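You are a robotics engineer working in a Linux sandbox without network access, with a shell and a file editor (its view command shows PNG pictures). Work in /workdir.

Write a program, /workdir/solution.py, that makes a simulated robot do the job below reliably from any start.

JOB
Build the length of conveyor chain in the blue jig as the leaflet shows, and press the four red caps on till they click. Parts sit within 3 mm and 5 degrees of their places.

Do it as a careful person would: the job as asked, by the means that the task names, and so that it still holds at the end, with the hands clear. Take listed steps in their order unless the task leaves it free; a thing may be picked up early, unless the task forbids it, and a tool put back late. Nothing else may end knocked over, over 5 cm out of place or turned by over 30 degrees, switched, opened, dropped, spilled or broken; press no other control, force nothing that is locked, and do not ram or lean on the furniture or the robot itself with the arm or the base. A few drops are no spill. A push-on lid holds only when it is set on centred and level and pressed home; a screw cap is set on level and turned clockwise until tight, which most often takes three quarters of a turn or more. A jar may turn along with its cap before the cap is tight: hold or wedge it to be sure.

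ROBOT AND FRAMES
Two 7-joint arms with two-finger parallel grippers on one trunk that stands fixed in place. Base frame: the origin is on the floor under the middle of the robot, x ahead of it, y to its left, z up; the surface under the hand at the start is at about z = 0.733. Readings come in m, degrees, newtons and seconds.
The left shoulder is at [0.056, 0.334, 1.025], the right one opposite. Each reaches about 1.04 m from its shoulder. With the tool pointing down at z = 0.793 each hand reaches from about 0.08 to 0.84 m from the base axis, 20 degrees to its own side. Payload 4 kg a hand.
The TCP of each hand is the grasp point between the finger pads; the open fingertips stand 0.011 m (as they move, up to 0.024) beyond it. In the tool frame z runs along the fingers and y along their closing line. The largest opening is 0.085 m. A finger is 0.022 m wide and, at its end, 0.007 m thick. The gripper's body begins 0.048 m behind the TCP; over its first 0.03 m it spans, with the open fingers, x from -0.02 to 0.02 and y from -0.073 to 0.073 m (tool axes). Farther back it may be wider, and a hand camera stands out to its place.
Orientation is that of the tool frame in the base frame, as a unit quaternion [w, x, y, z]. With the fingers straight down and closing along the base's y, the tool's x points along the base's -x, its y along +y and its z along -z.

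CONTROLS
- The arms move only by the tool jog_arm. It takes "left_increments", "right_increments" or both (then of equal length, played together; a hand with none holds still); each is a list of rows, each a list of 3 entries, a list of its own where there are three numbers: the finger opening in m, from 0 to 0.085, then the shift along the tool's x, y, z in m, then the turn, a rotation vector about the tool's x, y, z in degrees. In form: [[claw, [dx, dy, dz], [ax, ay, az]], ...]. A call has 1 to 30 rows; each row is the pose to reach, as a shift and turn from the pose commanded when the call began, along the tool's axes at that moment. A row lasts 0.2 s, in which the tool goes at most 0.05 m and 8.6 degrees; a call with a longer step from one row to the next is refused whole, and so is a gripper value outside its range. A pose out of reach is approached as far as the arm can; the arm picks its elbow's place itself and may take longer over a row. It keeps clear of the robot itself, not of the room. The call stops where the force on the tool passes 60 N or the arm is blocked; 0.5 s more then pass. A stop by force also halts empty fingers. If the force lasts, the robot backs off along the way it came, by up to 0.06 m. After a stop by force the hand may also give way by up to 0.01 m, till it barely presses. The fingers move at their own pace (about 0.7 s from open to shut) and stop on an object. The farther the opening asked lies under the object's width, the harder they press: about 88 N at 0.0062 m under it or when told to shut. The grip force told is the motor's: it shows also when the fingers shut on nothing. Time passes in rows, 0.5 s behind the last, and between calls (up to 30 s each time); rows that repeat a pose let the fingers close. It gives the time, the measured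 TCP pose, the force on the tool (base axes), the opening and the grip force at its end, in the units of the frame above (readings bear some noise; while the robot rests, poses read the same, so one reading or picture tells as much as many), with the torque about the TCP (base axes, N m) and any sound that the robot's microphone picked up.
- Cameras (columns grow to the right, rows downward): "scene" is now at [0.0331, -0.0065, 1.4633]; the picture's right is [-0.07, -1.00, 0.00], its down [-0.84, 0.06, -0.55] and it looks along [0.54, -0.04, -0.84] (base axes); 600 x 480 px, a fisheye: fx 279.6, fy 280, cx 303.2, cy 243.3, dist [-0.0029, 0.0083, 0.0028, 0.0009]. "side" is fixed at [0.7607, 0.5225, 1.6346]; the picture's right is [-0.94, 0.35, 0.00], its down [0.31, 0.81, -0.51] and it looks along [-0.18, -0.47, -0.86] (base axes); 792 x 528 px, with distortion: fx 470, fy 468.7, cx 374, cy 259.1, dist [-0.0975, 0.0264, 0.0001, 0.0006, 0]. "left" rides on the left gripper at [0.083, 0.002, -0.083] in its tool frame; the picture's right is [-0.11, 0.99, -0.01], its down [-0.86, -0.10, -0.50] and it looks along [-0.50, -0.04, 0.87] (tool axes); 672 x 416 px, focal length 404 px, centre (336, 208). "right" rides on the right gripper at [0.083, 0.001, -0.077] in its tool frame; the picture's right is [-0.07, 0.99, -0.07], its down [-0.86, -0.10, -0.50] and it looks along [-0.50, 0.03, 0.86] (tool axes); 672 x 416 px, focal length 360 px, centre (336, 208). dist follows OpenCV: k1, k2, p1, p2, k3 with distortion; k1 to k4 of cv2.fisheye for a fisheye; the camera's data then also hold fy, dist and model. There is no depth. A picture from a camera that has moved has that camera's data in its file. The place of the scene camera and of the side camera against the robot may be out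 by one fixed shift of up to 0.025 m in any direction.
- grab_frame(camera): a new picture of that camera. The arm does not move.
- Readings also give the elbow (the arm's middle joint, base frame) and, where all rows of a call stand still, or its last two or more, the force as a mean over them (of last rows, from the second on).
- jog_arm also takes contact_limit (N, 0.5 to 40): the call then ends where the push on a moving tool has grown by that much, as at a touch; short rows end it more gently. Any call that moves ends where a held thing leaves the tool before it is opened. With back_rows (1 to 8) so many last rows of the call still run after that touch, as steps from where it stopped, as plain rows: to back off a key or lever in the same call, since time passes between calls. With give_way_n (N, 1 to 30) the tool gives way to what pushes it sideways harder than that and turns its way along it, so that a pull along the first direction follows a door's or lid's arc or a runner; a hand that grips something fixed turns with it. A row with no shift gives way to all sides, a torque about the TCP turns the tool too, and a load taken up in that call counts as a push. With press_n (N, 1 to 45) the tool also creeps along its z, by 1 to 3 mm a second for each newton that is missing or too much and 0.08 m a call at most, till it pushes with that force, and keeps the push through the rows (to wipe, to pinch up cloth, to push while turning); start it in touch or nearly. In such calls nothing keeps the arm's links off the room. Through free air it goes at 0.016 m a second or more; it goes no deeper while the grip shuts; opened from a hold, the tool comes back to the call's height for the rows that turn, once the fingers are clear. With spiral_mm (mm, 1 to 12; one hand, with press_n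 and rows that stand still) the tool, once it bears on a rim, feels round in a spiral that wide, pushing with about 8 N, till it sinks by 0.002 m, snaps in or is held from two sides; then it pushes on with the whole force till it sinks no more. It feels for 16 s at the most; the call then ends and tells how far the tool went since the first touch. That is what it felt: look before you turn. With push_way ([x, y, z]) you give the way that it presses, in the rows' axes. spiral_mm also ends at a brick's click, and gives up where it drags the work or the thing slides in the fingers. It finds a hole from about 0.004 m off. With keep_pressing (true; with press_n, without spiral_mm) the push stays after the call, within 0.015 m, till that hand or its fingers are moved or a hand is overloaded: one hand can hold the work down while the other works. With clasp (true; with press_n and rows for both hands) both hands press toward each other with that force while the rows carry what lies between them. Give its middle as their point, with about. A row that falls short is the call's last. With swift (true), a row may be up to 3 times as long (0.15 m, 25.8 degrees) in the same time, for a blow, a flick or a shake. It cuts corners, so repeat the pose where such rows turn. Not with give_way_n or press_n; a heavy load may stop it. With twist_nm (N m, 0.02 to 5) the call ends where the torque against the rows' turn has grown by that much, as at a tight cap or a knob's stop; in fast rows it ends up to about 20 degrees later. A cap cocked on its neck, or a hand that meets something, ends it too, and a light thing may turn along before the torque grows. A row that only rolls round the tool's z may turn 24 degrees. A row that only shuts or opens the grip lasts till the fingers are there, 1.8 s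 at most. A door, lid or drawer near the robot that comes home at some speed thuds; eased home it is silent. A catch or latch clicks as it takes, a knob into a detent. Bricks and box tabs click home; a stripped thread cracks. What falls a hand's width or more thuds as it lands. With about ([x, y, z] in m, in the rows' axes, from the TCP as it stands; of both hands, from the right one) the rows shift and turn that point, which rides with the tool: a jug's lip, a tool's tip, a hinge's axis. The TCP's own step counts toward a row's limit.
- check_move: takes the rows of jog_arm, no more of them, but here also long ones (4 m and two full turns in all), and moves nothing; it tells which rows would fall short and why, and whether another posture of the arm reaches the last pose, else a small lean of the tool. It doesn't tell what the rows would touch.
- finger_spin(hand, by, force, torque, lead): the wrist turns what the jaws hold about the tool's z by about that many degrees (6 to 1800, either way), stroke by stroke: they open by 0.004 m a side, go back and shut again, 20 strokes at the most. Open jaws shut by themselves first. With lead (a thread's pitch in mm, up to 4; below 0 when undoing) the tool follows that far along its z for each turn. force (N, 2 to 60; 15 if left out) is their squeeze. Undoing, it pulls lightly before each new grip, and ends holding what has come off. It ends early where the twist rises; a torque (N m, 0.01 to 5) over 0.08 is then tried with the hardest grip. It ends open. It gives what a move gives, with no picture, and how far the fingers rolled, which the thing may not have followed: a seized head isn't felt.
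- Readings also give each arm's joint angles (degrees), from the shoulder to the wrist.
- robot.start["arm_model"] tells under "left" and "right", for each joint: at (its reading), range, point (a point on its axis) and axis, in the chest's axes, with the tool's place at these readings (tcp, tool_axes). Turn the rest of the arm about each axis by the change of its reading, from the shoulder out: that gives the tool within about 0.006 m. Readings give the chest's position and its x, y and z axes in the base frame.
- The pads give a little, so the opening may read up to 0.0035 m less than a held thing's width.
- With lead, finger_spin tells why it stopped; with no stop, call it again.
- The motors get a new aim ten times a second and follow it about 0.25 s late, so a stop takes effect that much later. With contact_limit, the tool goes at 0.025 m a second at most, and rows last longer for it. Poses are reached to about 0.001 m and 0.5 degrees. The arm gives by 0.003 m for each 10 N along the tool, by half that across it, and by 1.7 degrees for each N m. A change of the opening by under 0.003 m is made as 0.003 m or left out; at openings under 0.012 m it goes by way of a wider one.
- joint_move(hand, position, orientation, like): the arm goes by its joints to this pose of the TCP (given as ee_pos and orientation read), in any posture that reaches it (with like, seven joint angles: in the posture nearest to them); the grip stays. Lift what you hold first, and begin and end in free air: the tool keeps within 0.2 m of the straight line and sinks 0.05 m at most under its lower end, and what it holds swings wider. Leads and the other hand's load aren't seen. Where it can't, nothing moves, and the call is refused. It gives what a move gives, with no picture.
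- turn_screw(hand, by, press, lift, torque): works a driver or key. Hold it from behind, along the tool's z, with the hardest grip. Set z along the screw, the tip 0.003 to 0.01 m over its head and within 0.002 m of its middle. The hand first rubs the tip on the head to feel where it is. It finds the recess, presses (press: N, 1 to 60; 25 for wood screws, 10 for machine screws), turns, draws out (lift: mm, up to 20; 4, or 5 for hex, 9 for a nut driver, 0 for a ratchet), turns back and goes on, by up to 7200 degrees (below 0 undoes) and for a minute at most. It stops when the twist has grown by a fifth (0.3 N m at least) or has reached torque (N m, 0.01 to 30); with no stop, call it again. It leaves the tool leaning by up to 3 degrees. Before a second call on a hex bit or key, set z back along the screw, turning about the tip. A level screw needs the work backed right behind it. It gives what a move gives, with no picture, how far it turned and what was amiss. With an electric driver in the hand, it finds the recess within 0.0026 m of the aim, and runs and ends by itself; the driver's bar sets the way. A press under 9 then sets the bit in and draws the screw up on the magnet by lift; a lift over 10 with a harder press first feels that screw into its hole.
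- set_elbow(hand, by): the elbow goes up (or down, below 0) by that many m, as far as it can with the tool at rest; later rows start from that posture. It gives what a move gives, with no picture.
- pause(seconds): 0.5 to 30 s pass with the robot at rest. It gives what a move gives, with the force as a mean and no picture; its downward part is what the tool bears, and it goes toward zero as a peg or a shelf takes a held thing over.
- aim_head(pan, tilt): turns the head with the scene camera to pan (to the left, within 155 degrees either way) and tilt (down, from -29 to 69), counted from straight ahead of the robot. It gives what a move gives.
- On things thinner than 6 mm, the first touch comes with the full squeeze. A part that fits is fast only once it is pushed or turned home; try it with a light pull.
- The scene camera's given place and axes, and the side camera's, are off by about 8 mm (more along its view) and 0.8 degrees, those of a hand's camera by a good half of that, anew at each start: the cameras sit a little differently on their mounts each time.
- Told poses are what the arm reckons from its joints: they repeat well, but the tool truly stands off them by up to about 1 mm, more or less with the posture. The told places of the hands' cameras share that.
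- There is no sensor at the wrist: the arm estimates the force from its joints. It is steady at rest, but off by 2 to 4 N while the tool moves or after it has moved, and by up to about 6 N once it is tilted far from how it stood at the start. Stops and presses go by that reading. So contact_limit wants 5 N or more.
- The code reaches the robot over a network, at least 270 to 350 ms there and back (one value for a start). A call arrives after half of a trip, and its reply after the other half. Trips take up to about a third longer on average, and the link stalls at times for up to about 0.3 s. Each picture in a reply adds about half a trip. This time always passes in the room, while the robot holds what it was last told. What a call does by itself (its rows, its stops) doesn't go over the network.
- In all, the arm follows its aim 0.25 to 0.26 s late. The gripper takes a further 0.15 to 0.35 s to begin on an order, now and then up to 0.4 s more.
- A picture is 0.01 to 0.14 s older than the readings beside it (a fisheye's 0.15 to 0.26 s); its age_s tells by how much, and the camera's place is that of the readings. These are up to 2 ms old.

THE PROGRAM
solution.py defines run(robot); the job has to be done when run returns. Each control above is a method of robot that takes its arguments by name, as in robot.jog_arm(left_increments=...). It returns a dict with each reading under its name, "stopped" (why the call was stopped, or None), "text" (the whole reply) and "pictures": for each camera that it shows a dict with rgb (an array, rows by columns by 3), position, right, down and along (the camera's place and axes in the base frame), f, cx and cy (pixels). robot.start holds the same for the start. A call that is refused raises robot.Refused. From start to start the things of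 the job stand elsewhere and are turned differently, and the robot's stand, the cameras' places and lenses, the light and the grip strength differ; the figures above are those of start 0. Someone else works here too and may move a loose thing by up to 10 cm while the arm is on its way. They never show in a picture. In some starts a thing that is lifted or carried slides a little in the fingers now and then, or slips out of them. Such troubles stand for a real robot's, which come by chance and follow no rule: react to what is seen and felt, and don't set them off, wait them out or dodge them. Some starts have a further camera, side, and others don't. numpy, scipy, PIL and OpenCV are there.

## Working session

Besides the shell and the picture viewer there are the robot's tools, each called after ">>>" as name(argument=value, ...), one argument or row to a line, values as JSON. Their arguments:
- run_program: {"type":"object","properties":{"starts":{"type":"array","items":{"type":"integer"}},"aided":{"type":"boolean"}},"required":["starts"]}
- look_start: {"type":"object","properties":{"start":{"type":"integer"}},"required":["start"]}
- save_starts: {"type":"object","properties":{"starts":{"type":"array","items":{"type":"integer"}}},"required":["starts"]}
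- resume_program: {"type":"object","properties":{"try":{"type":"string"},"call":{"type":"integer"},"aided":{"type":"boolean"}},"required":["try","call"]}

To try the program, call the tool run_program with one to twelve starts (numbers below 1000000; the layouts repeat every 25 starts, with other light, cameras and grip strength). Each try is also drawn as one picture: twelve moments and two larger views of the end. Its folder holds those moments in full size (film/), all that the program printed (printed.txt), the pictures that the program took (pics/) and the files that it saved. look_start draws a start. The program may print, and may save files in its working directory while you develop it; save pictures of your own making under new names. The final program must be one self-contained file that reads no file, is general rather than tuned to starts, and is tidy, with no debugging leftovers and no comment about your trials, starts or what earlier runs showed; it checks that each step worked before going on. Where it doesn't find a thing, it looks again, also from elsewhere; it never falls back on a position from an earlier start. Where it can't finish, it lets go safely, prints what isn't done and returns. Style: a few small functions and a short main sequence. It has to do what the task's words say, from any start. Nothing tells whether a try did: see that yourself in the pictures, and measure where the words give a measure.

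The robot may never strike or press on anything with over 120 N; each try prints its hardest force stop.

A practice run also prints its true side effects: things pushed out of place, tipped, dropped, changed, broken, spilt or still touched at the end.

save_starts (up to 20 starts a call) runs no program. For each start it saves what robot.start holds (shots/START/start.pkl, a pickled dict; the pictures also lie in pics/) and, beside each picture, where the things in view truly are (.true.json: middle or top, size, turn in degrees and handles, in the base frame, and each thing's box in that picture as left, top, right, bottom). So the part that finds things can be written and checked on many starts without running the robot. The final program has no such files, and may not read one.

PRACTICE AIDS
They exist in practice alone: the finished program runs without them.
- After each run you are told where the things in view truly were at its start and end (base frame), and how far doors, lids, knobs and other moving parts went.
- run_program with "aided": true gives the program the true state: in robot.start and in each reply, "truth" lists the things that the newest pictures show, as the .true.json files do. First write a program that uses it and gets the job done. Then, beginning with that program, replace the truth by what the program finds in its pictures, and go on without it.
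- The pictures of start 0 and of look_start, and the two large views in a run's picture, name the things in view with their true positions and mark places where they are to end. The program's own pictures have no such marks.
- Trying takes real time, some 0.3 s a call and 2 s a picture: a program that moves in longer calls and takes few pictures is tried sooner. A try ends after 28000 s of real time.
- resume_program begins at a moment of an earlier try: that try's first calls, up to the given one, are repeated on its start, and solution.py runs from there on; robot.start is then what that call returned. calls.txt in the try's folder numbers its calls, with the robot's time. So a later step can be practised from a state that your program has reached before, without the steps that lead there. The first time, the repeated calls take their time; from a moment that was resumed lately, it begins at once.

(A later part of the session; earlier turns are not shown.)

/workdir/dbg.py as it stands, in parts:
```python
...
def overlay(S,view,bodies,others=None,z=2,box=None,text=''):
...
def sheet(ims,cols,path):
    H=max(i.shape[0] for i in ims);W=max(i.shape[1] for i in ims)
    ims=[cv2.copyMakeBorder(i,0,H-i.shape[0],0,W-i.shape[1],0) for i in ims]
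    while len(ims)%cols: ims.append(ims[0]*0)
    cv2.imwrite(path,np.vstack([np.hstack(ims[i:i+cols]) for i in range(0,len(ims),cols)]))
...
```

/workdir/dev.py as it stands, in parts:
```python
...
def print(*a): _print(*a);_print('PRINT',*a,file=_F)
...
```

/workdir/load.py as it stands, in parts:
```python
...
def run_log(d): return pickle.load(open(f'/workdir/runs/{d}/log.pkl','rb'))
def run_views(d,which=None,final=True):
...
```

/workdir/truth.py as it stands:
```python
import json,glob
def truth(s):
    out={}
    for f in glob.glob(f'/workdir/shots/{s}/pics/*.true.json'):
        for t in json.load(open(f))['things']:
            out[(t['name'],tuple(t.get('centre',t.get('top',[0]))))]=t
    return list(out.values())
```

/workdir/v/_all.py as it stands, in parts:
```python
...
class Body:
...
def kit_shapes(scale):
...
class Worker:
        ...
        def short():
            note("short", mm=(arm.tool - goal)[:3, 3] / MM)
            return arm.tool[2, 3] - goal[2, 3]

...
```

>>> run_program(
  starts=[1,2,3,5,6,7,8,9,10,21],
)

```text
start 1: the program ran to its end; ended at 603 s after 244 calls; force stops 0; side effects: chain roller5 is still touched; picture: runs/011_start1/film.png
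truly, at the start (base frame, m): pin link middle [0.578, 0.193, 0.749], turned 175.0 degrees; pin link middle [0.665, 0.178, 0.749], turned 125.0 degrees; bush link middle [0.536, 0.055, 0.738], turned -118.0 degrees; bush link middle [0.693, 0.272, 0.738], turned 136.0 degrees; bush link middle [0.851, 0.297, 0.738], turned -81.0 degrees; chain roller middle [0.451, -0.105, 0.733], turned 107.0 degrees; chain roller middle [0.71, -0.165, 0.733], turned -100.0 degrees; chain roller middle [0.69, 0.052, 0.733], turned 99.0 degrees; chain roller middle [0.716, -0.097, 0.733], turned -64.0 degrees; chain roller middle [0.759, -0.044, 0.733], turned 111.0 degrees; inner plate middle [0.486, -0.393, 0.743], turned 95.0 degrees; inner plate middle [0.554, -0.391, 0.743], turned -98.0 degrees; inner plate middle [0.747, -0.392, 0.743], turned 84.0 degrees; outer plate middle [0.678, -0.389, 0.743], turned 84.0 degrees; outer plate middle [0.616, -0.399, 0.743], turned -87.0 degrees; retaining cap middle [0.81, -0.076, 0.732], turned 67.0 degrees
truly, at the end (base frame, m): pin link middle [0.623, -0.133, 0.765], turned 90.0 degrees; pin link middle [0.626, -0.027, 0.765], turned 89.0 degrees; bush link middle [0.622, -0.186, 0.76], turned -91.0 degrees; bush link middle [0.624, -0.079, 0.76], turned 88.0 degrees; bush link middle [0.627, 0.026, 0.76], turned -91.0 degrees; chain roller middle [0.623, -0.159, 0.76], turned 120.0 degrees; chain roller middle [0.626, 0.0, 0.76], turned -101.0 degrees; chain roller middle [0.627, 0.053, 0.76], turned -172.0 degrees; chain roller middle [0.626, -0.053, 0.76], turned -50.0 degrees; chain roller middle [0.769, -0.232, 0.877], turned -161.0 degrees; chain roller middle [0.624, -0.106, 0.76], turned 139.0 degrees; inner plate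 middle [0.486, -0.393, 0.743], turned 95.0 degrees; inner plate middle [0.554, -0.391, 0.743], turned -98.0 degrees; inner plate middle [0.747, -0.392, 0.743], turned 84.0 degrees; outer plate middle [0.678, -0.389, 0.743], turned 84.0 degrees; outer plate middle [0.616, -0.399, 0.743], turned -87.0 degrees
ols/robot_link.py", line 54, in _answer
Refused: it found no way there; nothing moved

real 427 cpu 32

start 2: the program ran to its end; ended at 184 s after 68 calls; force stops 0; side effects: none; picture: runs/011_start2/film.png
truly, at the start (base frame, m): pin link middle [0.378, 0.065, 0.753], turned -141.0 degrees; pin link middle [0.519, 0.187, 0.753], turned -135.0 degrees; bush link middle [0.725, 0.008, 0.743], turned 14.0 degrees; bush link middle [0.696, 0.092, 0.743], turned 151.0 degrees; bush link middle [0.711, 0.261, 0.743], turned -74.0 degrees; chain roller middle [0.448, -0.029, 0.739], turned -123.0 degrees; chain roller middle [0.416, -0.091, 0.739], turned -79.0 degrees; chain roller middle [0.772, 0.155, 0.739], turned 24.0 degrees; chain roller middle [0.745, -0.05, 0.739], turned 118.0 degrees; chain roller middle [0.701, 0.168, 0.739], turned 114.0 degrees; chain roller middle [0.536, -0.081, 0.739], turned 105.0 degrees; inner plate middle [0.488, -0.268, 0.748], turned -117.0 degrees; inner plate middle [0.719, -0.305, 0.748], turned -104.0 degrees; inner plate middle [0.605, -0.289, 0.748], turned 103.0 degrees; outer plate middle [0.66, -0.305, 0.748], turned 92.0 degrees; outer plate middle [0.546, -0.284, 0.748], turned -110.0 degrees
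truly, at the end (base frame, m): pin link middle [0.378, 0.065, 0.753], turned -141.0 degrees; pin link middle [0.604, -0.004, 0.768], turned -86.0 degrees; bush link middle [0.725, 0.008, 0.743], turned 14.0 degrees; bush link middle [0.696, 0.092, 0.743], turned 151.0 degrees; bush link middle [0.711, 0.261, 0.743], turned -74.0 degrees; chain roller middle [0.448, -0.029, 0.739], turned -123.0 degrees; chain roller middle [0.416, -0.091, 0.739], turned -79.0 degrees; chain roller middle [0.772, 0.155, 0.739], turned 24.0 degrees; chain roller middle [0.745, -0.05, 0.739], turned 118.0 degrees; chain roller middle [0.701, 0.168, 0.739], turned 114.0 degrees; chain roller middle [0.536, -0.081, 0.739], turned 105.0 degrees; inner plate middle [0.488, -0.268, 0.748], turned -117.0 degrees; inner plate middle [0.719, -0.305, 0.748], turned -104.0 degrees; inner plate middle [0.605, -0.289, 0.748], turned 103.0 degrees; outer plate middle [0.66, -0.305, 0.748], turned 92.0 degrees; outer plate middle [0.546, -0.284, 0.748], turned -110.0 degrees
hoice = min(choices, key=lambda c: c.cost + 0.3 * (c.arm is not self.arm))
ValueError: min() iterable argument is empty

real 117 cpu 13

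start 3: the program ran to its end; ended at 656 s after 266 calls; force stops 0; side effects: chain inner2 is still touched; picture: runs/011_start3/film.png
truly, at the start (base frame, m): pin link middle [0.619, 0.203, 0.752], turned 66.0 degrees; pin link middle [0.521, 0.241, 0.752], turned 23.0 degrees; bush link middle [0.343, 0.133, 0.743], turned -1.0 degrees; bush link middle [0.682, 0.344, 0.743], turned 18.0 degrees; bush link middle [0.739, 0.265, 0.743], turned 118.0 degrees; chain roller middle [0.784, 0.009, 0.739], turned 104.0 degrees; chain roller middle [0.478, -0.177, 0.739], turned 44.0 degrees; chain roller middle [0.504, 0.045, 0.739], turned -125.0 degrees; chain roller middle [0.484, 0.001, 0.739], turned 62.0 degrees; chain roller middle [0.399, -0.032, 0.739], turned 71.0 degrees; chain roller middle [0.816, -0.2, 0.739], turned -152.0 degrees; inner plate middle [0.801, -0.306, 0.747], turned 104.0 degrees; inner plate middle [0.632, -0.35, 0.747], turned 100.0 degrees; inner plate middle [0.685, -0.333, 0.747], turned 138.0 degrees; outer plate middle [0.749, -0.324, 0.747], turned 132.0 degrees; outer plate middle [0.577, -0.361, 0.747], turned 98.0 degrees
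truly, at the end (base frame, m): pin link middle [0.579, 0.006, 0.767], turned 96.0 degrees; pin link middle [0.589, -0.088, 0.767], turned 97.0 degrees; bush link middle [0.595, -0.135, 0.763], turned -83.0 degrees; bush link middle [0.573, 0.053, 0.763], turned 98.0 degrees; bush link middle [0.584, -0.041, 0.763], turned 96.0 degrees; chain roller middle [0.598, -0.158, 0.763], turned 125.0 degrees; chain roller middle [0.582, -0.018, 0.763], turned 21.0 degrees; chain roller middle [0.587, -0.065, 0.763], turned -149.0 degrees; chain roller middle [0.576, 0.029, 0.763], turned 70.0 degrees; chain roller middle [0.593, -0.111, 0.763], turned 18.0 degrees; chain roller middle [0.57, 0.077, 0.763], turned -54.0 degrees; inner plate middle [0.801, -0.306, 0.747], turned 104.0 degrees; inner plate middle [0.573, 0.052, 0.833], turned 98.0 degrees; inner plate middle [0.685, -0.333, 0.747], turned 138.0 degrees; outer plate middle [0.749, -0.324, 0.747], turned 132.0 degrees; outer plate middle [0.577, -0.361, 0.747], turned 98.0 degrees
ine 993, in insert
    raise Trouble(f"the {kind} did not go home")
<run_path>.Trouble: the inner plate did not go home

real 497 cpu 44

start 5: the program ran to its end; ended at 240 s after 84 calls; force stops 0; side effects: chain pin link1 is still touched; picture: runs/011_start5/film.png
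truly, at the start (base frame, m): pin link middle [0.418, 0.164, 0.745], turned -82.0 degrees; pin link middle [0.592, 0.29, 0.745], turned 170.0 degrees; bush link middle [0.733, 0.153, 0.735], turned -90.0 degrees; bush link middle [0.749, -0.288, 0.735], turned -30.0 degrees; bush link middle [0.858, 0.265, 0.735], turned -86.0 degrees; chain roller middle [0.582, 0.143, 0.73], turned -74.0 degrees; chain roller middle [0.522, -0.095, 0.73], turned 96.0 degrees; chain roller middle [0.419, 0.077, 0.73], turned -96.0 degrees; chain roller middle [0.908, 0.166, 0.73], turned -89.0 degrees; chain roller middle [0.503, -0.022, 0.73], turned -24.0 degrees; chain roller middle [0.642, -0.249, 0.73], turned 58.0 degrees; inner plate middle [0.662, -0.407, 0.74], turned -76.0 degrees; inner plate middle [0.539, -0.376, 0.74], turned 71.0 degrees; inner plate middle [0.6, -0.392, 0.74], turned 78.0 degrees; outer plate middle [0.484, -0.365, 0.74], turned -75.0 degrees; outer plate middle [0.714, -0.414, 0.74], turned -84.0 degrees
truly, at the end (base frame, m): pin link middle [0.602, -0.15, 0.82], turned -95.0 degrees; pin link middle [0.611, -0.051, 0.76], turned -95.0 degrees; bush link middle [0.733, 0.153, 0.735], turned -90.0 degrees; bush link middle [0.749, -0.288, 0.735], turned -30.0 degrees; bush link middle [0.858, 0.265, 0.735], turned -86.0 degrees; chain roller middle [0.582, 0.143, 0.73], turned -74.0 degrees; chain roller middle [0.522, -0.095, 0.73], turned 96.0 degrees; chain roller middle [0.419, 0.077, 0.73], turned -96.0 degrees; chain roller middle [0.908, 0.166, 0.73], turned -89.0 degrees; chain roller middle [0.503, -0.022, 0.73], turned -24.0 degrees; chain roller middle [0.642, -0.249, 0.73], turned 58.0 degrees; inner plate middle [0.662, -0.407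, 0.74], turned -76.0 degrees; inner plate middle [0.539, -0.376, 0.74], turned 71.0 degrees; inner plate middle [0.6, -0.392, 0.74], turned 78.0 degrees; outer plate middle [0.484, -0.365, 0.74], turned -75.0 degrees; outer plate middle [0.714, -0.414, 0.74], turned -84.0 degrees
, line 993, in insert
    raise Trouble(f"the {kind} did not go home")
<run_path>.Trouble: the pin link did not go home

real 163 cpu 15

start 6: the program ran to its end; ended at 1017 s after 430 calls; force stops 0; side effects: none; picture: runs/011_start6/film.png
truly, at the start (base frame, m): pin link middle [0.701, 0.307, 0.744], turned -2.0 degrees; pin link middle [0.816, 0.173, 0.744], turned -6.0 degrees; bush link middle [0.682, 0.177, 0.735], turned 137.0 degrees; bush link middle [0.378, 0.067, 0.735], turned -27.0 degrees; bush link middle [0.676, -0.137, 0.735], turned -87.0 degrees; chain roller middle [0.755, -0.21, 0.73], turned -127.0 degrees; chain roller middle [0.883, 0.248, 0.73], turned -39.0 degrees; chain roller middle [0.498, -0.075, 0.73], turned 7.0 degrees; chain roller middle [0.447, -0.131, 0.73], turned -127.0 degrees; chain roller middle [0.645, -0.256, 0.73], turned 158.0 degrees; chain roller middle [0.727, -0.023, 0.73], turned -102.0 degrees; inner plate middle [0.507, -0.318, 0.739], turned 67.0 degrees; inner plate middle [0.662, -0.406, 0.739], turned -118.0 degrees; inner plate middle [0.56, -0.349, 0.739], turned -114.0 degrees; outer plate middle [0.717, -0.445, 0.739], turned -152.0 degrees; outer plate middle [0.606, -0.376, 0.739], turned 35.0 degrees
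truly, at the end (base frame, m): pin link middle [0.625, 0.005, 0.76], turned -97.0 degrees; pin link middle [0.614, -0.094, 0.76], turned -97.0 degrees; bush link middle [0.619, -0.044, 0.755], turned -97.0 degrees; bush link middle [0.608, -0.143, 0.755], turned -97.0 degrees; bush link middle [0.631, 0.054, 0.755], turned -97.0 degrees; chain roller middle [0.634, 0.079, 0.755], turned -14.0 degrees; chain roller middle [0.605, -0.168, 0.755], turned -150.0 degrees; chain roller middle [0.616, -0.069, 0.755], turned -15.0 degrees; chain roller middle [0.611, -0.118, 0.755], turned -179.0 degrees; chain roller middle [0.628, 0.03, 0.755], turned 166.0 degrees; chain roller middle [0.623, -0.02, 0.755], turned -93.0 degrees; inner plate middle [0.631, 0.054, 0.766], turned 83.0 degrees; inner plate middle [0.619, -0.044, 0.766], turned -97.0 degrees; inner plate middle [0.608, -0.143, 0.766], turned -97.0 degrees; outer plate middle [0.625, 0.005, 0.771], turned -97.0 degrees; outer plate middle [0.613, -0.093, 0.771], turned 83.0 degrees
the fingers missed the bush link
the bush link is no longer where it was
d"])
<run_path>.Trouble: stopped (right hand): the held thing left the tool; the commanded pose is now the measured one

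real 1061 cpu 63

start 7: the program ran to its end; ended at 360 s after 139 calls; force stops 0; side effects: chain bush link1 is still touched; picture: runs/011_start7/film.png
truly, at the start (base frame, m): pin link middle [0.507, 0.254, 0.761], turned 179.0 degrees; pin link middle [0.581, 0.365, 0.761], turned 173.0 degrees; bush link middle [0.674, 0.248, 0.751], turned -149.0 degrees; bush link middle [0.686, 0.403, 0.751], turned -113.0 degrees; bush link middle [0.576, 0.268, 0.751], turned -73.0 degrees; chain roller middle [0.704, 0.197, 0.746], turned -35.0 degrees; chain roller middle [0.835, 0.273, 0.746], turned 62.0 degrees; chain roller middle [0.574, -0.032, 0.746], turned -116.0 degrees; chain roller middle [0.736, 0.109, 0.746], turned -43.0 degrees; chain roller middle [0.57, -0.13, 0.746], turned 13.0 degrees; chain roller middle [0.831, -0.065, 0.746], turned 93.0 degrees; inner plate middle [0.614, -0.253, 0.756], turned 94.0 degrees; inner plate middle [0.669, -0.256, 0.756], turned 91.0 degrees; inner plate middle [0.724, -0.251, 0.756], turned -108.0 degrees; outer plate middle [0.78, -0.257, 0.756], turned 102.0 degrees; outer plate middle [0.838, -0.253, 0.756], turned 93.0 degrees
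truly, at the end (base frame, m): pin link middle [0.675, -0.017, 0.777], turned 102.0 degrees; pin link middle [0.653, 0.084, 0.777], turned 102.0 degrees; bush link middle [0.686, -0.068, 0.832], turned -76.0 degrees; bush link middle [0.642, 0.134, 0.772], turned -78.0 degrees; bush link middle [0.664, 0.033, 0.772], turned -79.0 degrees; chain roller middle [0.704, 0.197, 0.746], turned -35.0 degrees; chain roller middle [0.835, 0.273, 0.746], turned 62.0 degrees; chain roller middle [0.574, -0.032, 0.746], turned -116.0 degrees; chain roller middle [0.736, 0.109, 0.746], turned -43.0 degrees; chain roller middle [0.57, -0.13, 0.746], turned 13.0 degrees; chain roller middle [0.831, -0.065, 0.746], turned 93.0 degrees; inner plate middle [0.614, -0.253, 0.756], turned 94.0 degrees; inner plate middle [0.669, -0.256, 0.756], turned 91.0 degrees; inner plate middle [0.724, -0.251, 0.756], turned -108.0 degrees; outer plate middle [0.78, -0.257, 0.756], turned 102.0 degrees; outer plate middle [0.838, -0.253, 0.756], turned 93.0 degrees
 line 993, in insert
    raise Trouble(f"the {kind} did not go home")
<run_path>.Trouble: the bush link did not go home

real 267 cpu 19

start 8: the program ran to its end; ended at 1030 s after 426 calls; force stops 0; side effects: none; picture: runs/011_start8/film.png
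truly, at the start (base frame, m): pin link middle [0.421, 0.008, 0.752], turned 66.0 degrees; pin link middle [0.419, 0.148, 0.752], turned 177.0 degrees; bush link middle [0.747, 0.108, 0.743], turned 117.0 degrees; bush link middle [0.775, 0.018, 0.743], turned 142.0 degrees; bush link middle [0.913, 0.101, 0.743], turned 132.0 degrees; chain roller middle [0.772, -0.113, 0.738], turned -48.0 degrees; chain roller middle [0.768, -0.242, 0.738], turned -1.0 degrees; chain roller middle [0.465, -0.04, 0.738], turned -138.0 degrees; chain roller middle [0.404, -0.188, 0.738], turned 76.0 degrees; chain roller middle [0.702, -0.059, 0.738], turned -2.0 degrees; chain roller middle [0.487, -0.223, 0.738], turned -180.0 degrees; inner plate middle [0.513, -0.436, 0.749], turned 65.0 degrees; inner plate middle [0.565, -0.452, 0.749], turned -114.0 degrees; inner plate middle [0.729, -0.496, 0.749], turned 60.0 degrees; outer plate middle [0.667, -0.48, 0.749], turned -106.0 degrees; outer plate middle [0.62, -0.463, 0.749], turned 71.0 degrees
truly, at the end (base frame, m): pin link middle [0.626, -0.103, 0.767], turned 86.0 degrees; pin link middle [0.618, -0.198, 0.767], turned 85.0 degrees; bush link middle [0.629, -0.056, 0.762], turned 85.0 degrees; bush link middle [0.622, -0.15, 0.762], turned 85.0 degrees; bush link middle [0.614, -0.245, 0.762], turned 84.0 degrees; chain roller middle [0.616, -0.222, 0.762], turned -113.0 degrees; chain roller middle [0.612, -0.269, 0.762], turned -51.0 degrees; chain roller middle [0.62, -0.173, 0.762], turned -113.0 degrees; chain roller middle [0.624, -0.126, 0.762], turned 101.0 degrees; chain roller middle [0.632, -0.033, 0.762], turned -21.0 degrees; chain roller middle [0.627, -0.08, 0.762], turned -170.0 degrees; inner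 plate middle [0.622, -0.15, 0.772], turned 85.0 degrees; inner plate middle [0.629, -0.056, 0.772], turned -94.0 degrees; inner plate middle [0.614, -0.245, 0.772], turned 85.0 degrees; outer plate middle [0.626, -0.103, 0.777], turned -94.0 degrees; outer plate middle [0.618, -0.198, 0.777], turned 85.0 degrees
real 1072 cpu 61

start 9: the program ran to its end; ended at 684 s after 275 calls; force stops 0; side effects: chain inner1 is still touched; picture: runs/011_start9/film.png
truly, at the start (base frame, m): pin link middle [0.595, 0.184, 0.755], turned -40.0 degrees; pin link middle [0.462, -0.107, 0.755], turned 54.0 degrees; bush link middle [0.568, 0.289, 0.744], turned -177.0 degrees; bush link middle [0.88, 0.17, 0.744], turned -121.0 degrees; bush link middle [0.797, -0.037, 0.744], turned 112.0 degrees; chain roller middle [0.775, 0.038, 0.739], turned 81.0 degrees; chain roller middle [0.79, -0.124, 0.739], turned -94.0 degrees; chain roller middle [0.715, -0.119, 0.739], turned -104.0 degrees; chain roller middle [0.683, 0.047, 0.739], turned -75.0 degrees; chain roller middle [0.672, -0.077, 0.739], turned 164.0 degrees; chain roller middle [0.749, 0.234, 0.739], turned -170.0 degrees; inner plate middle [0.695, -0.379, 0.747], turned -69.0 degrees; inner plate middle [0.513, -0.403, 0.747], turned 86.0 degrees; inner plate middle [0.579, -0.391, 0.747], turned -72.0 degrees; outer plate middle [0.453, -0.411, 0.747], turned 97.0 degrees; outer plate middle [0.639, -0.387, 0.747], turned -91.0 degrees
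truly, at the end (base frame, m): pin link middle [0.589, -0.151, 0.772], turned -98.0 degrees; pin link middle [0.605, -0.043, 0.772], turned 81.0 degrees; bush link middle [0.612, 0.01, 0.767], turned 83.0 degrees; bush link middle [0.582, -0.205, 0.767], turned -98.0 degrees; bush link middle [0.597, -0.097, 0.767], turned 82.0 degrees; chain roller middle [0.6, -0.07, 0.767], turned 58.0 degrees; chain roller middle [0.579, -0.232, 0.767], turned -146.0 degrees; chain roller middle [0.594, -0.124, 0.767], turned -142.0 degrees; chain roller middle [0.585, -0.177, 0.767], turned -128.0 degrees; chain roller middle [0.616, 0.038, 0.767], turned 82.0 degrees; chain roller middle [0.609, -0.017, 0.767], turned 167.0 degrees; inner plate middle [0.614, 0.009, 0.834], turned 83.0 degrees; inner plate middle [0.513, -0.403, 0.747], turned 86.0 degrees; inner plate middle [0.579, -0.391, 0.747], turned -72.0 degrees; outer plate middle [0.453, -0.411, 0.747], turned 97.0 degrees; outer plate middle [0.639, -0.387, 0.747], turned -91.0 degrees
ine 993, in insert
    raise Trouble(f"the {kind} did not go home")
<run_path>.Trouble: the inner plate did not go home

real 578 cpu 35

start 10: the program ran to its end; ended at 1056 s after 428 calls; force stops 0; side effects: none; picture: runs/011_start10/film.png
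truly, at the start (base frame, m): pin link middle [0.669, 0.016, 0.752], turned -22.0 degrees; pin link middle [0.44, -0.152, 0.752], turned 48.0 degrees; bush link middle [0.449, 0.03, 0.742], turned -134.0 degrees; bush link middle [0.771, 0.241, 0.742], turned 79.0 degrees; bush link middle [0.663, -0.078, 0.742], turned -149.0 degrees; chain roller middle [0.526, 0.169, 0.737], turned -66.0 degrees; chain roller middle [0.698, -0.267, 0.737], turned -16.0 degrees; chain roller middle [0.797, 0.0, 0.737], turned 135.0 degrees; chain roller middle [0.467, -0.256, 0.737], turned -68.0 degrees; chain roller middle [0.336, -0.351, 0.737], turned 104.0 degrees; chain roller middle [0.815, -0.399, 0.737], turned -39.0 degrees; inner plate middle [0.69, -0.408, 0.747], turned 81.0 degrees; inner plate middle [0.739, -0.433, 0.747], turned -126.0 degrees; inner plate middle [0.634, -0.391, 0.747], turned 70.0 degrees; outer plate middle [0.524, -0.349, 0.747], turned 75.0 degrees; outer plate middle [0.577, -0.367, 0.747], turned -110.0 degrees
truly, at the end (base frame, m): pin link middle [0.578, -0.044, 0.768], turned -96.0 degrees; pin link middle [0.567, -0.148, 0.768], turned 85.0 degrees; bush link middle [0.572, -0.096, 0.763], turned -97.0 degrees; bush link middle [0.561, -0.199, 0.763], turned 83.0 degrees; bush link middle [0.584, 0.007, 0.763], turned -96.0 degrees; chain roller middle [0.587, 0.033, 0.764], turned -87.0 degrees; chain roller middle [0.564, -0.174, 0.764], turned -52.0 degrees; chain roller middle [0.576, -0.071, 0.764], turned 84.0 degrees; chain roller middle [0.581, -0.018, 0.764], turned -59.0 degrees; chain roller middle [0.558, -0.226, 0.764], turned 129.0 degrees; chain roller middle [0.569, -0.122, 0.764], turned -47.0 degrees; inner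 plate middle [0.573, -0.097, 0.774], turned 82.0 degrees; inner plate middle [0.562, -0.2, 0.774], turned -97.0 degrees; inner plate middle [0.584, 0.007, 0.774], turned 83.0 degrees; outer plate middle [0.566, -0.148, 0.779], turned 85.0 degrees; outer plate middle [0.578, -0.044, 0.779], turned -96.0 degrees
real 1086 cpu 66

start 21: the program ran to its end; ended at 997 s after 414 calls; force stops 0; side effects: none; picture: runs/011_start21/film.png
truly, at the start (base frame, m): pin link middle [0.408, 0.081, 0.751], turned -89.0 degrees; pin link middle [0.73, 0.366, 0.751], turned -55.0 degrees; bush link middle [0.401, 0.232, 0.741], turned 84.0 degrees; bush link middle [0.754, 0.073, 0.741], turned 105.0 degrees; bush link middle [0.758, 0.274, 0.741], turned 53.0 degrees; chain roller middle [0.491, 0.059, 0.736], turned -164.0 degrees; chain roller middle [0.551, -0.018, 0.736], turned 89.0 degrees; chain roller middle [0.694, 0.115, 0.736], turned 90.0 degrees; chain roller middle [0.714, -0.046, 0.736], turned -144.0 degrees; chain roller middle [0.426, -0.121, 0.736], turned 93.0 degrees; chain roller middle [0.749, -0.132, 0.736], turned 42.0 degrees; inner plate middle [0.732, -0.224, 0.744], turned -80.0 degrees; inner plate middle [0.623, -0.228, 0.744], turned 98.0 degrees; inner plate middle [0.845, -0.228, 0.744], turned -92.0 degrees; outer plate middle [0.79, -0.231, 0.744], turned -90.0 degrees; outer plate middle [0.679, -0.222, 0.744], turned 94.0 degrees
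truly, at the end (base frame, m): pin link middle [0.64, 0.01, 0.768], turned -80.0 degrees; pin link middle [0.622, 0.114, 0.768], turned -80.0 degrees; bush link middle [0.65, -0.043, 0.763], turned -80.0 degrees; bush link middle [0.631, 0.062, 0.763], turned 100.0 degrees; bush link middle [0.612, 0.166, 0.763], turned 100.0 degrees; chain roller middle [0.617, 0.141, 0.763], turned -139.0 degrees; chain roller middle [0.608, 0.193, 0.763], turned 160.0 degrees; chain roller middle [0.627, 0.088, 0.763], turned 115.0 degrees; chain roller middle [0.645, -0.017, 0.763], turned 142.0 degrees; chain roller middle [0.636, 0.036, 0.763], turned 147.0 degrees; chain roller middle [0.655, -0.07, 0.763], turned 8.0 degrees; inner plate middle [0.632, 0.062, 0.774], turned -80.0 degrees; inner plate middle [0.612, 0.167, 0.774], turned -80.0 degrees; inner plate middle [0.651, -0.043, 0.774], turned -80.0 degrees; outer plate middle [0.64, 0.01, 0.779], turned -80.0 degrees; outer plate middle [0.622, 0.114, 0.779], turned 100.0 degrees
the fingers missed the pin link
the pin link is no longer where it was
d"])
<run_path>.Trouble: stopped (right hand): the held thing left the tool; the commanded pose is now the measured one

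real 995 cpu 58
```

```bash
cd /workdir; cat > last.sh <<'E'
#!/bin/bash
# last.sh RUN N : the last N log lines before the traceback, shortened
sed '/^PRINT.*\(line\|"\]\)\|^Traceback/,$d' runs/$1/notes.txt | tail -${2:-8} | ./short.sh
E
cat > short.sh <<'E'
#!/bin/bash
sed -e 's/stopped in row \([0-9]*\) ([a-z]* hand): the force on the tool changed by as much as was asked; the commanded pose now lies on the row.s line, as far along as the tool got/TOUCH r\1/' -e 's/; the commanded pose is now the measured one//' -e 's/, /,/g' -e 's/contact_limit/cl/' -e 's/\([[,-]\)0\./\1./g' | uniq | cut -c1-${1:-260}
E
chmod +x last.sh short.sh; for s in 3 5 7 9; do echo "--- $s"; ./last.sh 011_start$s 13; done
```

```text
--- 3
  255 jog r 629.8 [.6325,-.3541,.8493] H100 L30 R-0 g27.9 F [1.8,.0,-.5]
  256 joi r 633.0 [.6337,.0297,.849] H97 L30 R0 g27.9 F [.9,-1.0,.3]
held d [-.4,.1,.0] [.2,-.7,.0] v45 sup 0.79 214
seat jig [.3,.0,-1.3] [-.01,.02,.03] v45 sup 0.63 404
  259 jog r 637.5 [.5734,.0501,.8191] H97 L29 R0 g27.9 F [1.2,-.7,.4]
  260 jog r 643.6 [.5735,.0499,.7944] H97 L30 R0 g27.9 F [2.3,1.2,1.3] cl=6 TOUCH r25
short mm=[.07,-.1,2.57]
  261 jog r 650.6 [.5736,.0489,.7946] H98 L29 R1 g27.9 F [2.4,.0,2.7] press_n=10 spiral_mm=3 the right tool went since the first touch: [-.0003,-.0014,.0003] stopped in row 3 (right hand): it sank and bears again,or is held from two sides
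short mm=[.17,-1.1,2.77]
PRINT ine 993,in insert
    raise Trouble(f"the {kind} did not go home")
<run_path>.Trouble: the inner plate did not go home

--- 5
  69 jog r 199.4 [.4184,.1639,.8551] H8 L10 R0 g69.3 F [.4,.3,.0]
  70 jog r 203.4 [.4183,.1633,.7748] H8 L10 R0 g69.3 F [.3,.3,.2] cl=10
  71 jog r 205.8 [.4185,.1634,.7602] H8 L10 R0 g69.3 F [1.1,2.2,-.1] cl=7
  72 jog r 207.8 [.4185,.1632,.7602] H8 L10 R0 g60.1 F [.6,1.6,.4]
  73 jog r 210.2 [.4188,.1632,.8556] H8 L10 R0 g60.1 F [.2,.8,-1.5]
  74 joi r 212.7 [.581,-.1497,.8554] H-5 L10 R0 g60.1 F [-.1,.5,-1.4]
held d [-.4,-.5,.0] [-.0,.3,3.1] v15 sup 0.57 346
seat jig [.2,.1,-.3] [-.0,.0,.02] v15 sup 0.78 1444
  77 jog r 216.4 [.6002,-.1491,.8279] H-8 L10 R-0 g60.1 F [.8,.0,.3]
  78 jog r 223.7 [.6012,-.1489,.7779] H-8 L10 R-0 g60.1 F [.3,.3,.2] cl=6 TOUCH r30
short mm=[.9,.11,2.66]
  79 jog r 235.3 [.602,-.1504,.7769] H-10 L10 R-1 g60.1 F [1.2,-.3,.1] press_n=10 spiral_mm=3 the right tool went since the first touch: [.0008,-.0014,-.0008] stopped in row 3 (right hand): it sank and bears again,or is held from two sides
short mm=[1.7,-1.39,1.66]
--- 7
  124 jog l 325.9 [.6725,.2478,.7846] H-59 L30 R-0 g79.3 F [.3,-1.4,.1] cl=10
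  125 jog l 328.4 [.6724,.2482,.7698] H-59 L30 R-0 g79.3 F [.8,.7,.3] cl=7
  126 jog l 330.4 [.6724,.2482,.77] H-59 L30 R-0 g70.7 F [.8,.9,.9]
  127 jog l 332.8 [.6726,.2477,.8649] H-59 L30 R-0 g70.7 F [.3,-1.1,-.9]
  128 joi l 338.0 [.6566,.0937,.8791] H-25 L11 R1 g70.7 F [.2,.5,-1.1]
  129 joi l 343.1 [.6433,-.0664,.8644] H13 L30 R-0 g70.7 F [.5,-1.9,-.9]
held d [-.0,-1.0,.0] [-.1,-.4,-.2] v24 sup 0.59 384
seat jig [-.7,-.8,.2] [.0,-.03,.11] v24 sup 0.83 987
  132 jog l 347.2 [.6841,-.0667,.8415] H13 L30 R0 g70.7 F [-.3,-1.1,-2.0]
  133 jog l 349.7 [.6854,-.0665,.8333] H13 L30 R0 g70.7 F [1.4,-1.8,.8] cl=6 TOUCH r8
short mm=[1.48,.66,42.05]
  134 jog l 354.8 [.6867,-.0678,.7941] H10 L28 R-0 g70.7 F [2.0,-1.8,1.2] press_n=10 spiral_mm=3 the left tool went since the first touch: [.0015,-.0012,-.0394] stopped in row 3 (left hand): it sank and bears again,or is held from two sides
short mm=[2.78,-.64,2.85]
--- 9
  264 joi r 645.2 [.6747,-.2168,.8772] H9 L5 R-1 g32.4 F [1.6,-1.2,-2.7]
  265 joi r 650.6 [.651,-.0535,.8488] H83 L30 R-0 g32.4 F [2.3,-.4,-1.6]
held d [.2,-.0,-.0] [.0,.3,.3] v45 sup 0.77 128
seat jig [-.1,-.6,-.9] [-.0,.01,.02] v45 sup 0.67 398
  268 jog r 655.1 [.6112,.0059,.8293] H82 L30 R0 g32.4 F [3.8,-2.1,-1.3]
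  269 jog r 661.8 [.6124,.0063,.7994] H82 L30 R0 g32.4 F [2.2,.6,.0] cl=6 TOUCH r28
short mm=[.61,.49,1.63]
  270 jog r 679.2 [.6139,.0051,.7993] H83 L31 R-0 g32.4 F [-.3,.7,3.4] press_n=10 spiral_mm=3 the right tool went since the first touch: [.0018,-.001,-.0001]
short mm=[2.11,-.71,1.53]
PRINT ine 993,in insert
    raise Trouble(f"the {kind} did not go home")
<run_path>.Trouble: the inner plate did not go home
```

```bash
cd /workdir; cat > show.py <<'E'
# show.py run:n1,n2 run:n3 ... [plain] [z=2] [box=u,v,r] [cols=2]: views with the noted bodies
from load import *
opt=dict(a.split('=') for a in sys.argv[1:] if '=' in a);plain='plain' in sys.argv;ims=[]
for a in [a for a in sys.argv[1:] if ':' in a]:
    d,which=a.split(':');d=d.replace('_','_start') if 'start' not in d else d
    L=run_log(d);n=sum(e['t']=='view' for e in L);which=[int(w)%n for w in which.split(',')]
    V,cal=run_views(d,which);sh=kit_shapes(cal['scale']) if cal else None
    for v in V:
        B=[];tag=''
        for e in L:
            if e['t']=='note' and e['no']==v.no:
                v.tool=e['tool'];B=[Body(k,sh[k],f) for k,f in e['bodies'] if k in sh];tag=e['tag']
        ims.append(dbg.overlay(S,v,[] if plain else B,z=float(opt.get('z',1)),box=eval(opt['box']) if 'box' in opt else None,text=f'{d[9:]}:{v.no} {v.side} {tag}'))
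dbg.sheet(ims,int(opt.get('cols',2)),'v/show.png')
E
python3 show.py 011_7:24 011_5:15 z=2 box=350,260,170; for s in 1 2 3 5 6 7 8 9 10 21; do echo "-- $s"; grep ^held runs/011_start$s/notes.txt | python3 -c "
import sys,re
for l in sys.stdin:
    n=[float(x) for x in re.findall(r'-?\d+\.\d+',l)]
    if max(map(abs,n[:3]))>.75 or max(map(abs,n[3:6]))>1.4 or n[6]<.56: print(l.strip())
" | ./short.sh; done
```

```text
-- 1
held d [-.2,.9,-.0] [.4,-.0,.1] v21 sup 0.57 376
-- 2
-- 3
-- 5
held d [-.4,-.5,.0] [-.0,.3,3.1] v15 sup 0.57 346
-- 6
held d [.1,-1.7,.0] [-.1,-.2,-.7] v18 sup 0.4 365
held d [.1,-.8,.0] [-.4,.0,.3] v23 sup 0.74 380
held d [.8,.0,.0] [-.2,-.8,.0] v29 sup 0.71 169
-- 7
held d [.1,-1.1,.0] [-.1,-.1,.1] v12 sup 0.61 365
held d [-.0,-1.5,.0] [-.2,-.2,.4] v18 sup 0.62 373
held d [-.0,-1.4,.0] [.6,-.2,.1] v21 sup 0.56 370
held d [-.0,-1.0,.0] [-.1,-.4,-.2] v24 sup 0.59 384
-- 8
held d [-.0,.8,-.0] [.7,.4,.1] v18 sup 0.71 377
held d [-.3,-.8,-.0] [.7,.3,1.4] v24 sup 0.71 282
held d [-.9,-.2,-.0] [-.1,-.4,.3] v45 sup 0.67 189
held d [-.8,.4,.0] [-.1,-.1,.0] v69 sup 0.61 96
-- 9
held d [-.1,-.1,.0] [-.1,.2,.2] v18 sup 0.53 271
held d [-.1,-.2,-.0] [.1,.5,-.0] v30 sup 0.54 164
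held d [.2,.1,.0] [.2,-.4,-.0] v36 sup 0.51 158
held d [-.1,-.1,-.0] [-.2,.1,-.0] v42 sup 0.52 145
-- 10
held d [.1,.8,.0] [-.2,.0,.2] v18 sup 0.68 364
held d [.3,-.0,.0] [-.0,-1.5,-.1] v45 sup 0.69 233
held d [-.8,.0,.0] [.2,1.1,-.1] v57 sup 0.71 177
-- 21
```

View /workdir/v/show.png

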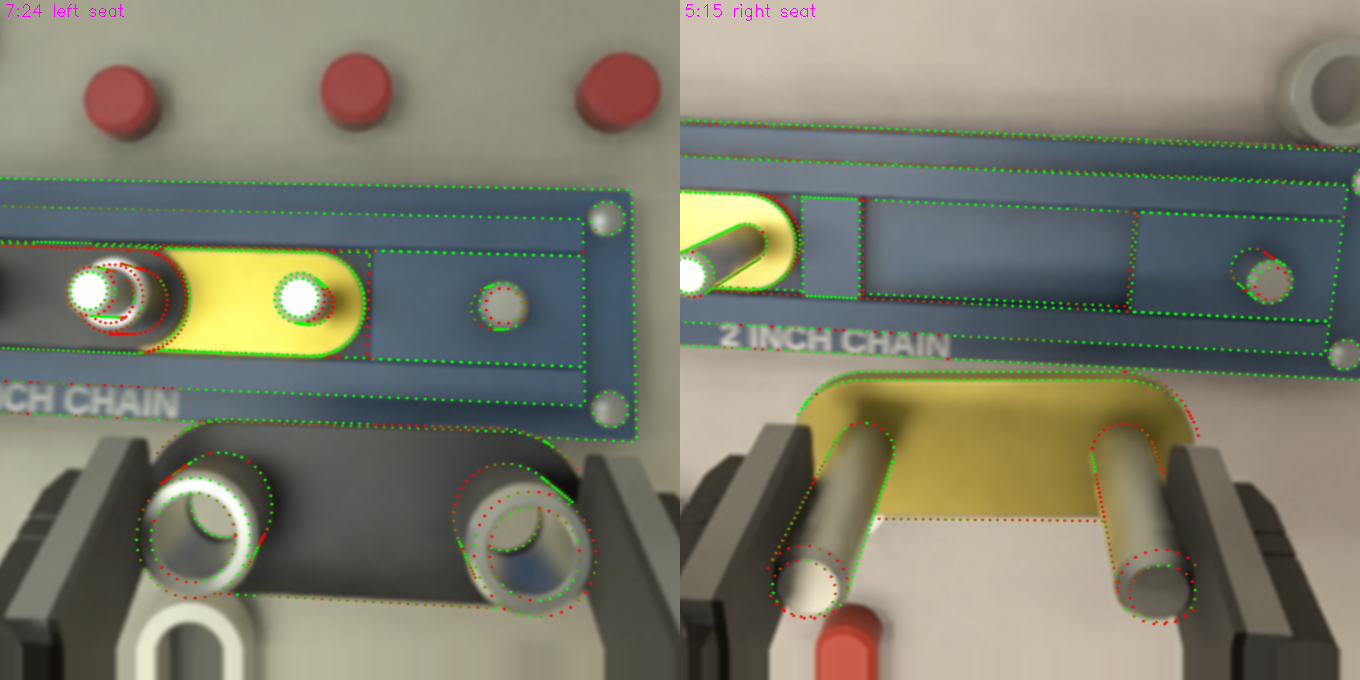

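```bash
cd /workdir; for s in 1 6 21; do echo "--- $s"; sed '/^PRINT.*\(line\|"\]\)/,$d' runs/011_start$s/notes.txt | tail -5 | ./short.sh 420; done; grep -h -A3 -B3 "fingers missed" runs/011_start{6,21}/notes.txt | ./short.sh 100 | grep -B2 PRINT;  grep -h "spiral" runs/011_start{1,6,8,10,21}/notes.txt | ./short.sh; grep -h -B1 "press_n=42" runs/011_start{6,8,10,21}/notes.txt | ./short.sh | sed -e 's/.*\] H/H/' | grep -v '^--' | paste - -; python3 show.py 011_6:-2,-1 011_21:-2,-1
```

```text
--- 1
  235 jog r 587.4 [.9393,-.3222,.846] H30 L50 R-0 g33.2 F [1.8,2.2,.2]
  236 joi r 590.0 [.856,-.2807,.8634] H14 L32 R-18 g33.2 F [1.4,1.7,-1.1]
  237 joi r 592.0 [.8162,-.2576,.8649] H2 L20 R-20 g33.2 F [1.3,1.4,-.1]
  238 joi r 596.9 [.777,-.235,.8675] H-18 L-0 R-3 g33.2 F [1.0,.4,-1.3]
  REFUSED joint_move it found no way there; nothing moved {'hand': 'right','position': [.737326043124128,-.2115297161753758,.8667934352080888],'orientation': [.0014566615125423802,.907234595492739,-.4065728191353687,.10780449720991726],'like': [35.645294174168384,66.70664515361402,66.87490334166016,55.243427856275964,-55.35723238189087,73.80202219602681,-35.12605524587941]}
--- 6
  421 jog r 1002.2 [.7358,.0885,.7688] H60 L30 R-0 g31.6 F [.3,1.3,1.3] cl=10
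  422 jog r 1004.6 [.7359,.0889,.753] H60 L30 R-0 g31.6 F [.1,1.8,.2] cl=7
  423 jog r 1006.6 [.7359,.0889,.7535] H60 L30 R-0 g22.1 F [.1,1.7,.2]
  424 jog r 1009.1 [.7357,.0889,.8493] H60 L30 R-0 g22.1 F [-.2,1.2,-3.3]
  425 joi r 1011.2 [.7189,.049,.844] H63 L30 R0 g15.1 F [-.3,2.0,-.8] heard: thud stopped (right hand): the held thing left the tool
--- 21
  405 jog r 983.6 [.7978,.0232,.7738] H45 L30 R-0 g32.9 F [-.2,-.8,.0] cl=10
  406 jog r 986.0 [.7982,.023,.7583] H45 L30 R-0 g32.9 F [-.6,-1.3,.1] cl=7
  407 jog r 987.6 [.7981,.023,.7589] H45 L30 R-0 g24.1 F [-.8,-1.3,.6]
  408 jog r 990.0 [.7977,.0229,.8539] H45 L30 R-0 g24.1 F [.6,-1.4,.1]
  409 joi r 992.0 [.7593,.0167,.8489] H55 L28 R0 g14.8 F [.5,-.7,-.9] heard: thud stopped (right hand): the held thing left the tool
  110 jog r 282.2 [.6749,-.1372,.7481] H3 L10 R0 g77.3 F [-2.1,1.4,1.2] cl=7
  111 jog r 283.6 [.675,-.1372,.7483] H3 L10 R0 g61.3 F [-2.1,1.5,1.0]
PRINT the fingers missed the bush link
--
  70 jog r 194.5 [.408,.082,.7668] H1 L10 R0 g75.1 F [-1.1,-1.3,.9] cl=7
  71 jog r 195.9 [.4079,.0817,.767] H1 L10 R0 g59.2 F [-1.4,-.9,.8]
PRINT the fingers missed the pin link
  75 jog l 219.2 [.6201,-.1341,.7795] H-2 L21 R0 g65.1 F [7.2,-.5,7.7] press_n=10 spiral_mm=3 the left tool went since the first touch: [-.0031,-.0011,-.0033]
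  96 jog l 252.4 [.6194,-.0438,.769] H-4 L10 R0 g67.5 F [-.9,-1.3,2.6] press_n=10 spiral_mm=3 the left tool went since the first touch: [.0006,.0002,-.0383] stopped in row 3 (left hand): it sank and bears again,or is held from two sides
  139 jog l 377.0 [.5642,-.1715,.7849] H-56 L20 R-0 g18.9 F [-5.3,-.6,6.6] press_n=10 spiral_mm=3 the left tool went since the first touch: [.0002,.0,-.0002]
  155 jog l 410.7 [.6513,-.0425,.7775] H10 L18 R-0 g72.9 F [-8.3,-6.4,8.2] press_n=10 spiral_mm=3 the left tool went since the first touch: [.0003,.0005,.0001]
short mm=[.55,.35,1.07]	H99 L20 R0 g21.6 F [-11.0,-9.2,41.7] press_n=42 heard: snap
short mm=[.35,.21,.81]	H98 L20 R0 g21.6 F [-12.6,-6.5,41.5] press_n=42 heard: snap
short mm=[.68,.06,.9]	H84 L31 R0 g21.6 F [-10.2,-5.8,40.9] press_n=42 heard: snap
short mm=[.04,-.31,6.15]	H86 L20 R0 g21.1 F [-16.6,-10.6,43.3] press_n=42 heard: snap
short mm=[-.12,.12,6.28]	H85 L20 R0 g20.8 F [-15.6,-5.7,41.6] press_n=42 heard: snap
short mm=[-.39,-.06,1.03]	H56 L31 R0 g20.8 F [-15.8,-5.9,42.1] press_n=42 heard: snap
short mm=[.57,-.01,6.97]	H55 L10 R0 g20.8 F [-13.6,-3.1,42.4] press_n=42 heard: snap
short mm=[-.05,-.21,6.67]	H84 L21 R0 g23.0 F [-15.5,-9.4,41.1] press_n=42 heard: snap
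short mm=[-.09,-.1,6.14]	H114 L20 R0 g22.7 F [-14.3,-6.7,42.9] press_n=42 heard: snap
short mm=[.23,-.58,.93]	H128 L20 R1 g23.0 F [-13.2,-5.7,43.1] press_n=42 heard: snap
short mm=[-.22,-.17,5.81]	H-82 L20 R-0 g23.7 F [-14.7,14.2,41.8] press_n=42 heard: snap
short mm=[.35,.1,1.16]	H101 L31 R1 g23.7 F [-13.8,-13.1,41.5] press_n=42 heard: snap
short mm=[.18,.83,7.16]	H85 L31 R-0 g24.1 F [-15.4,-11.9,42.2] press_n=42 heard: snap
```

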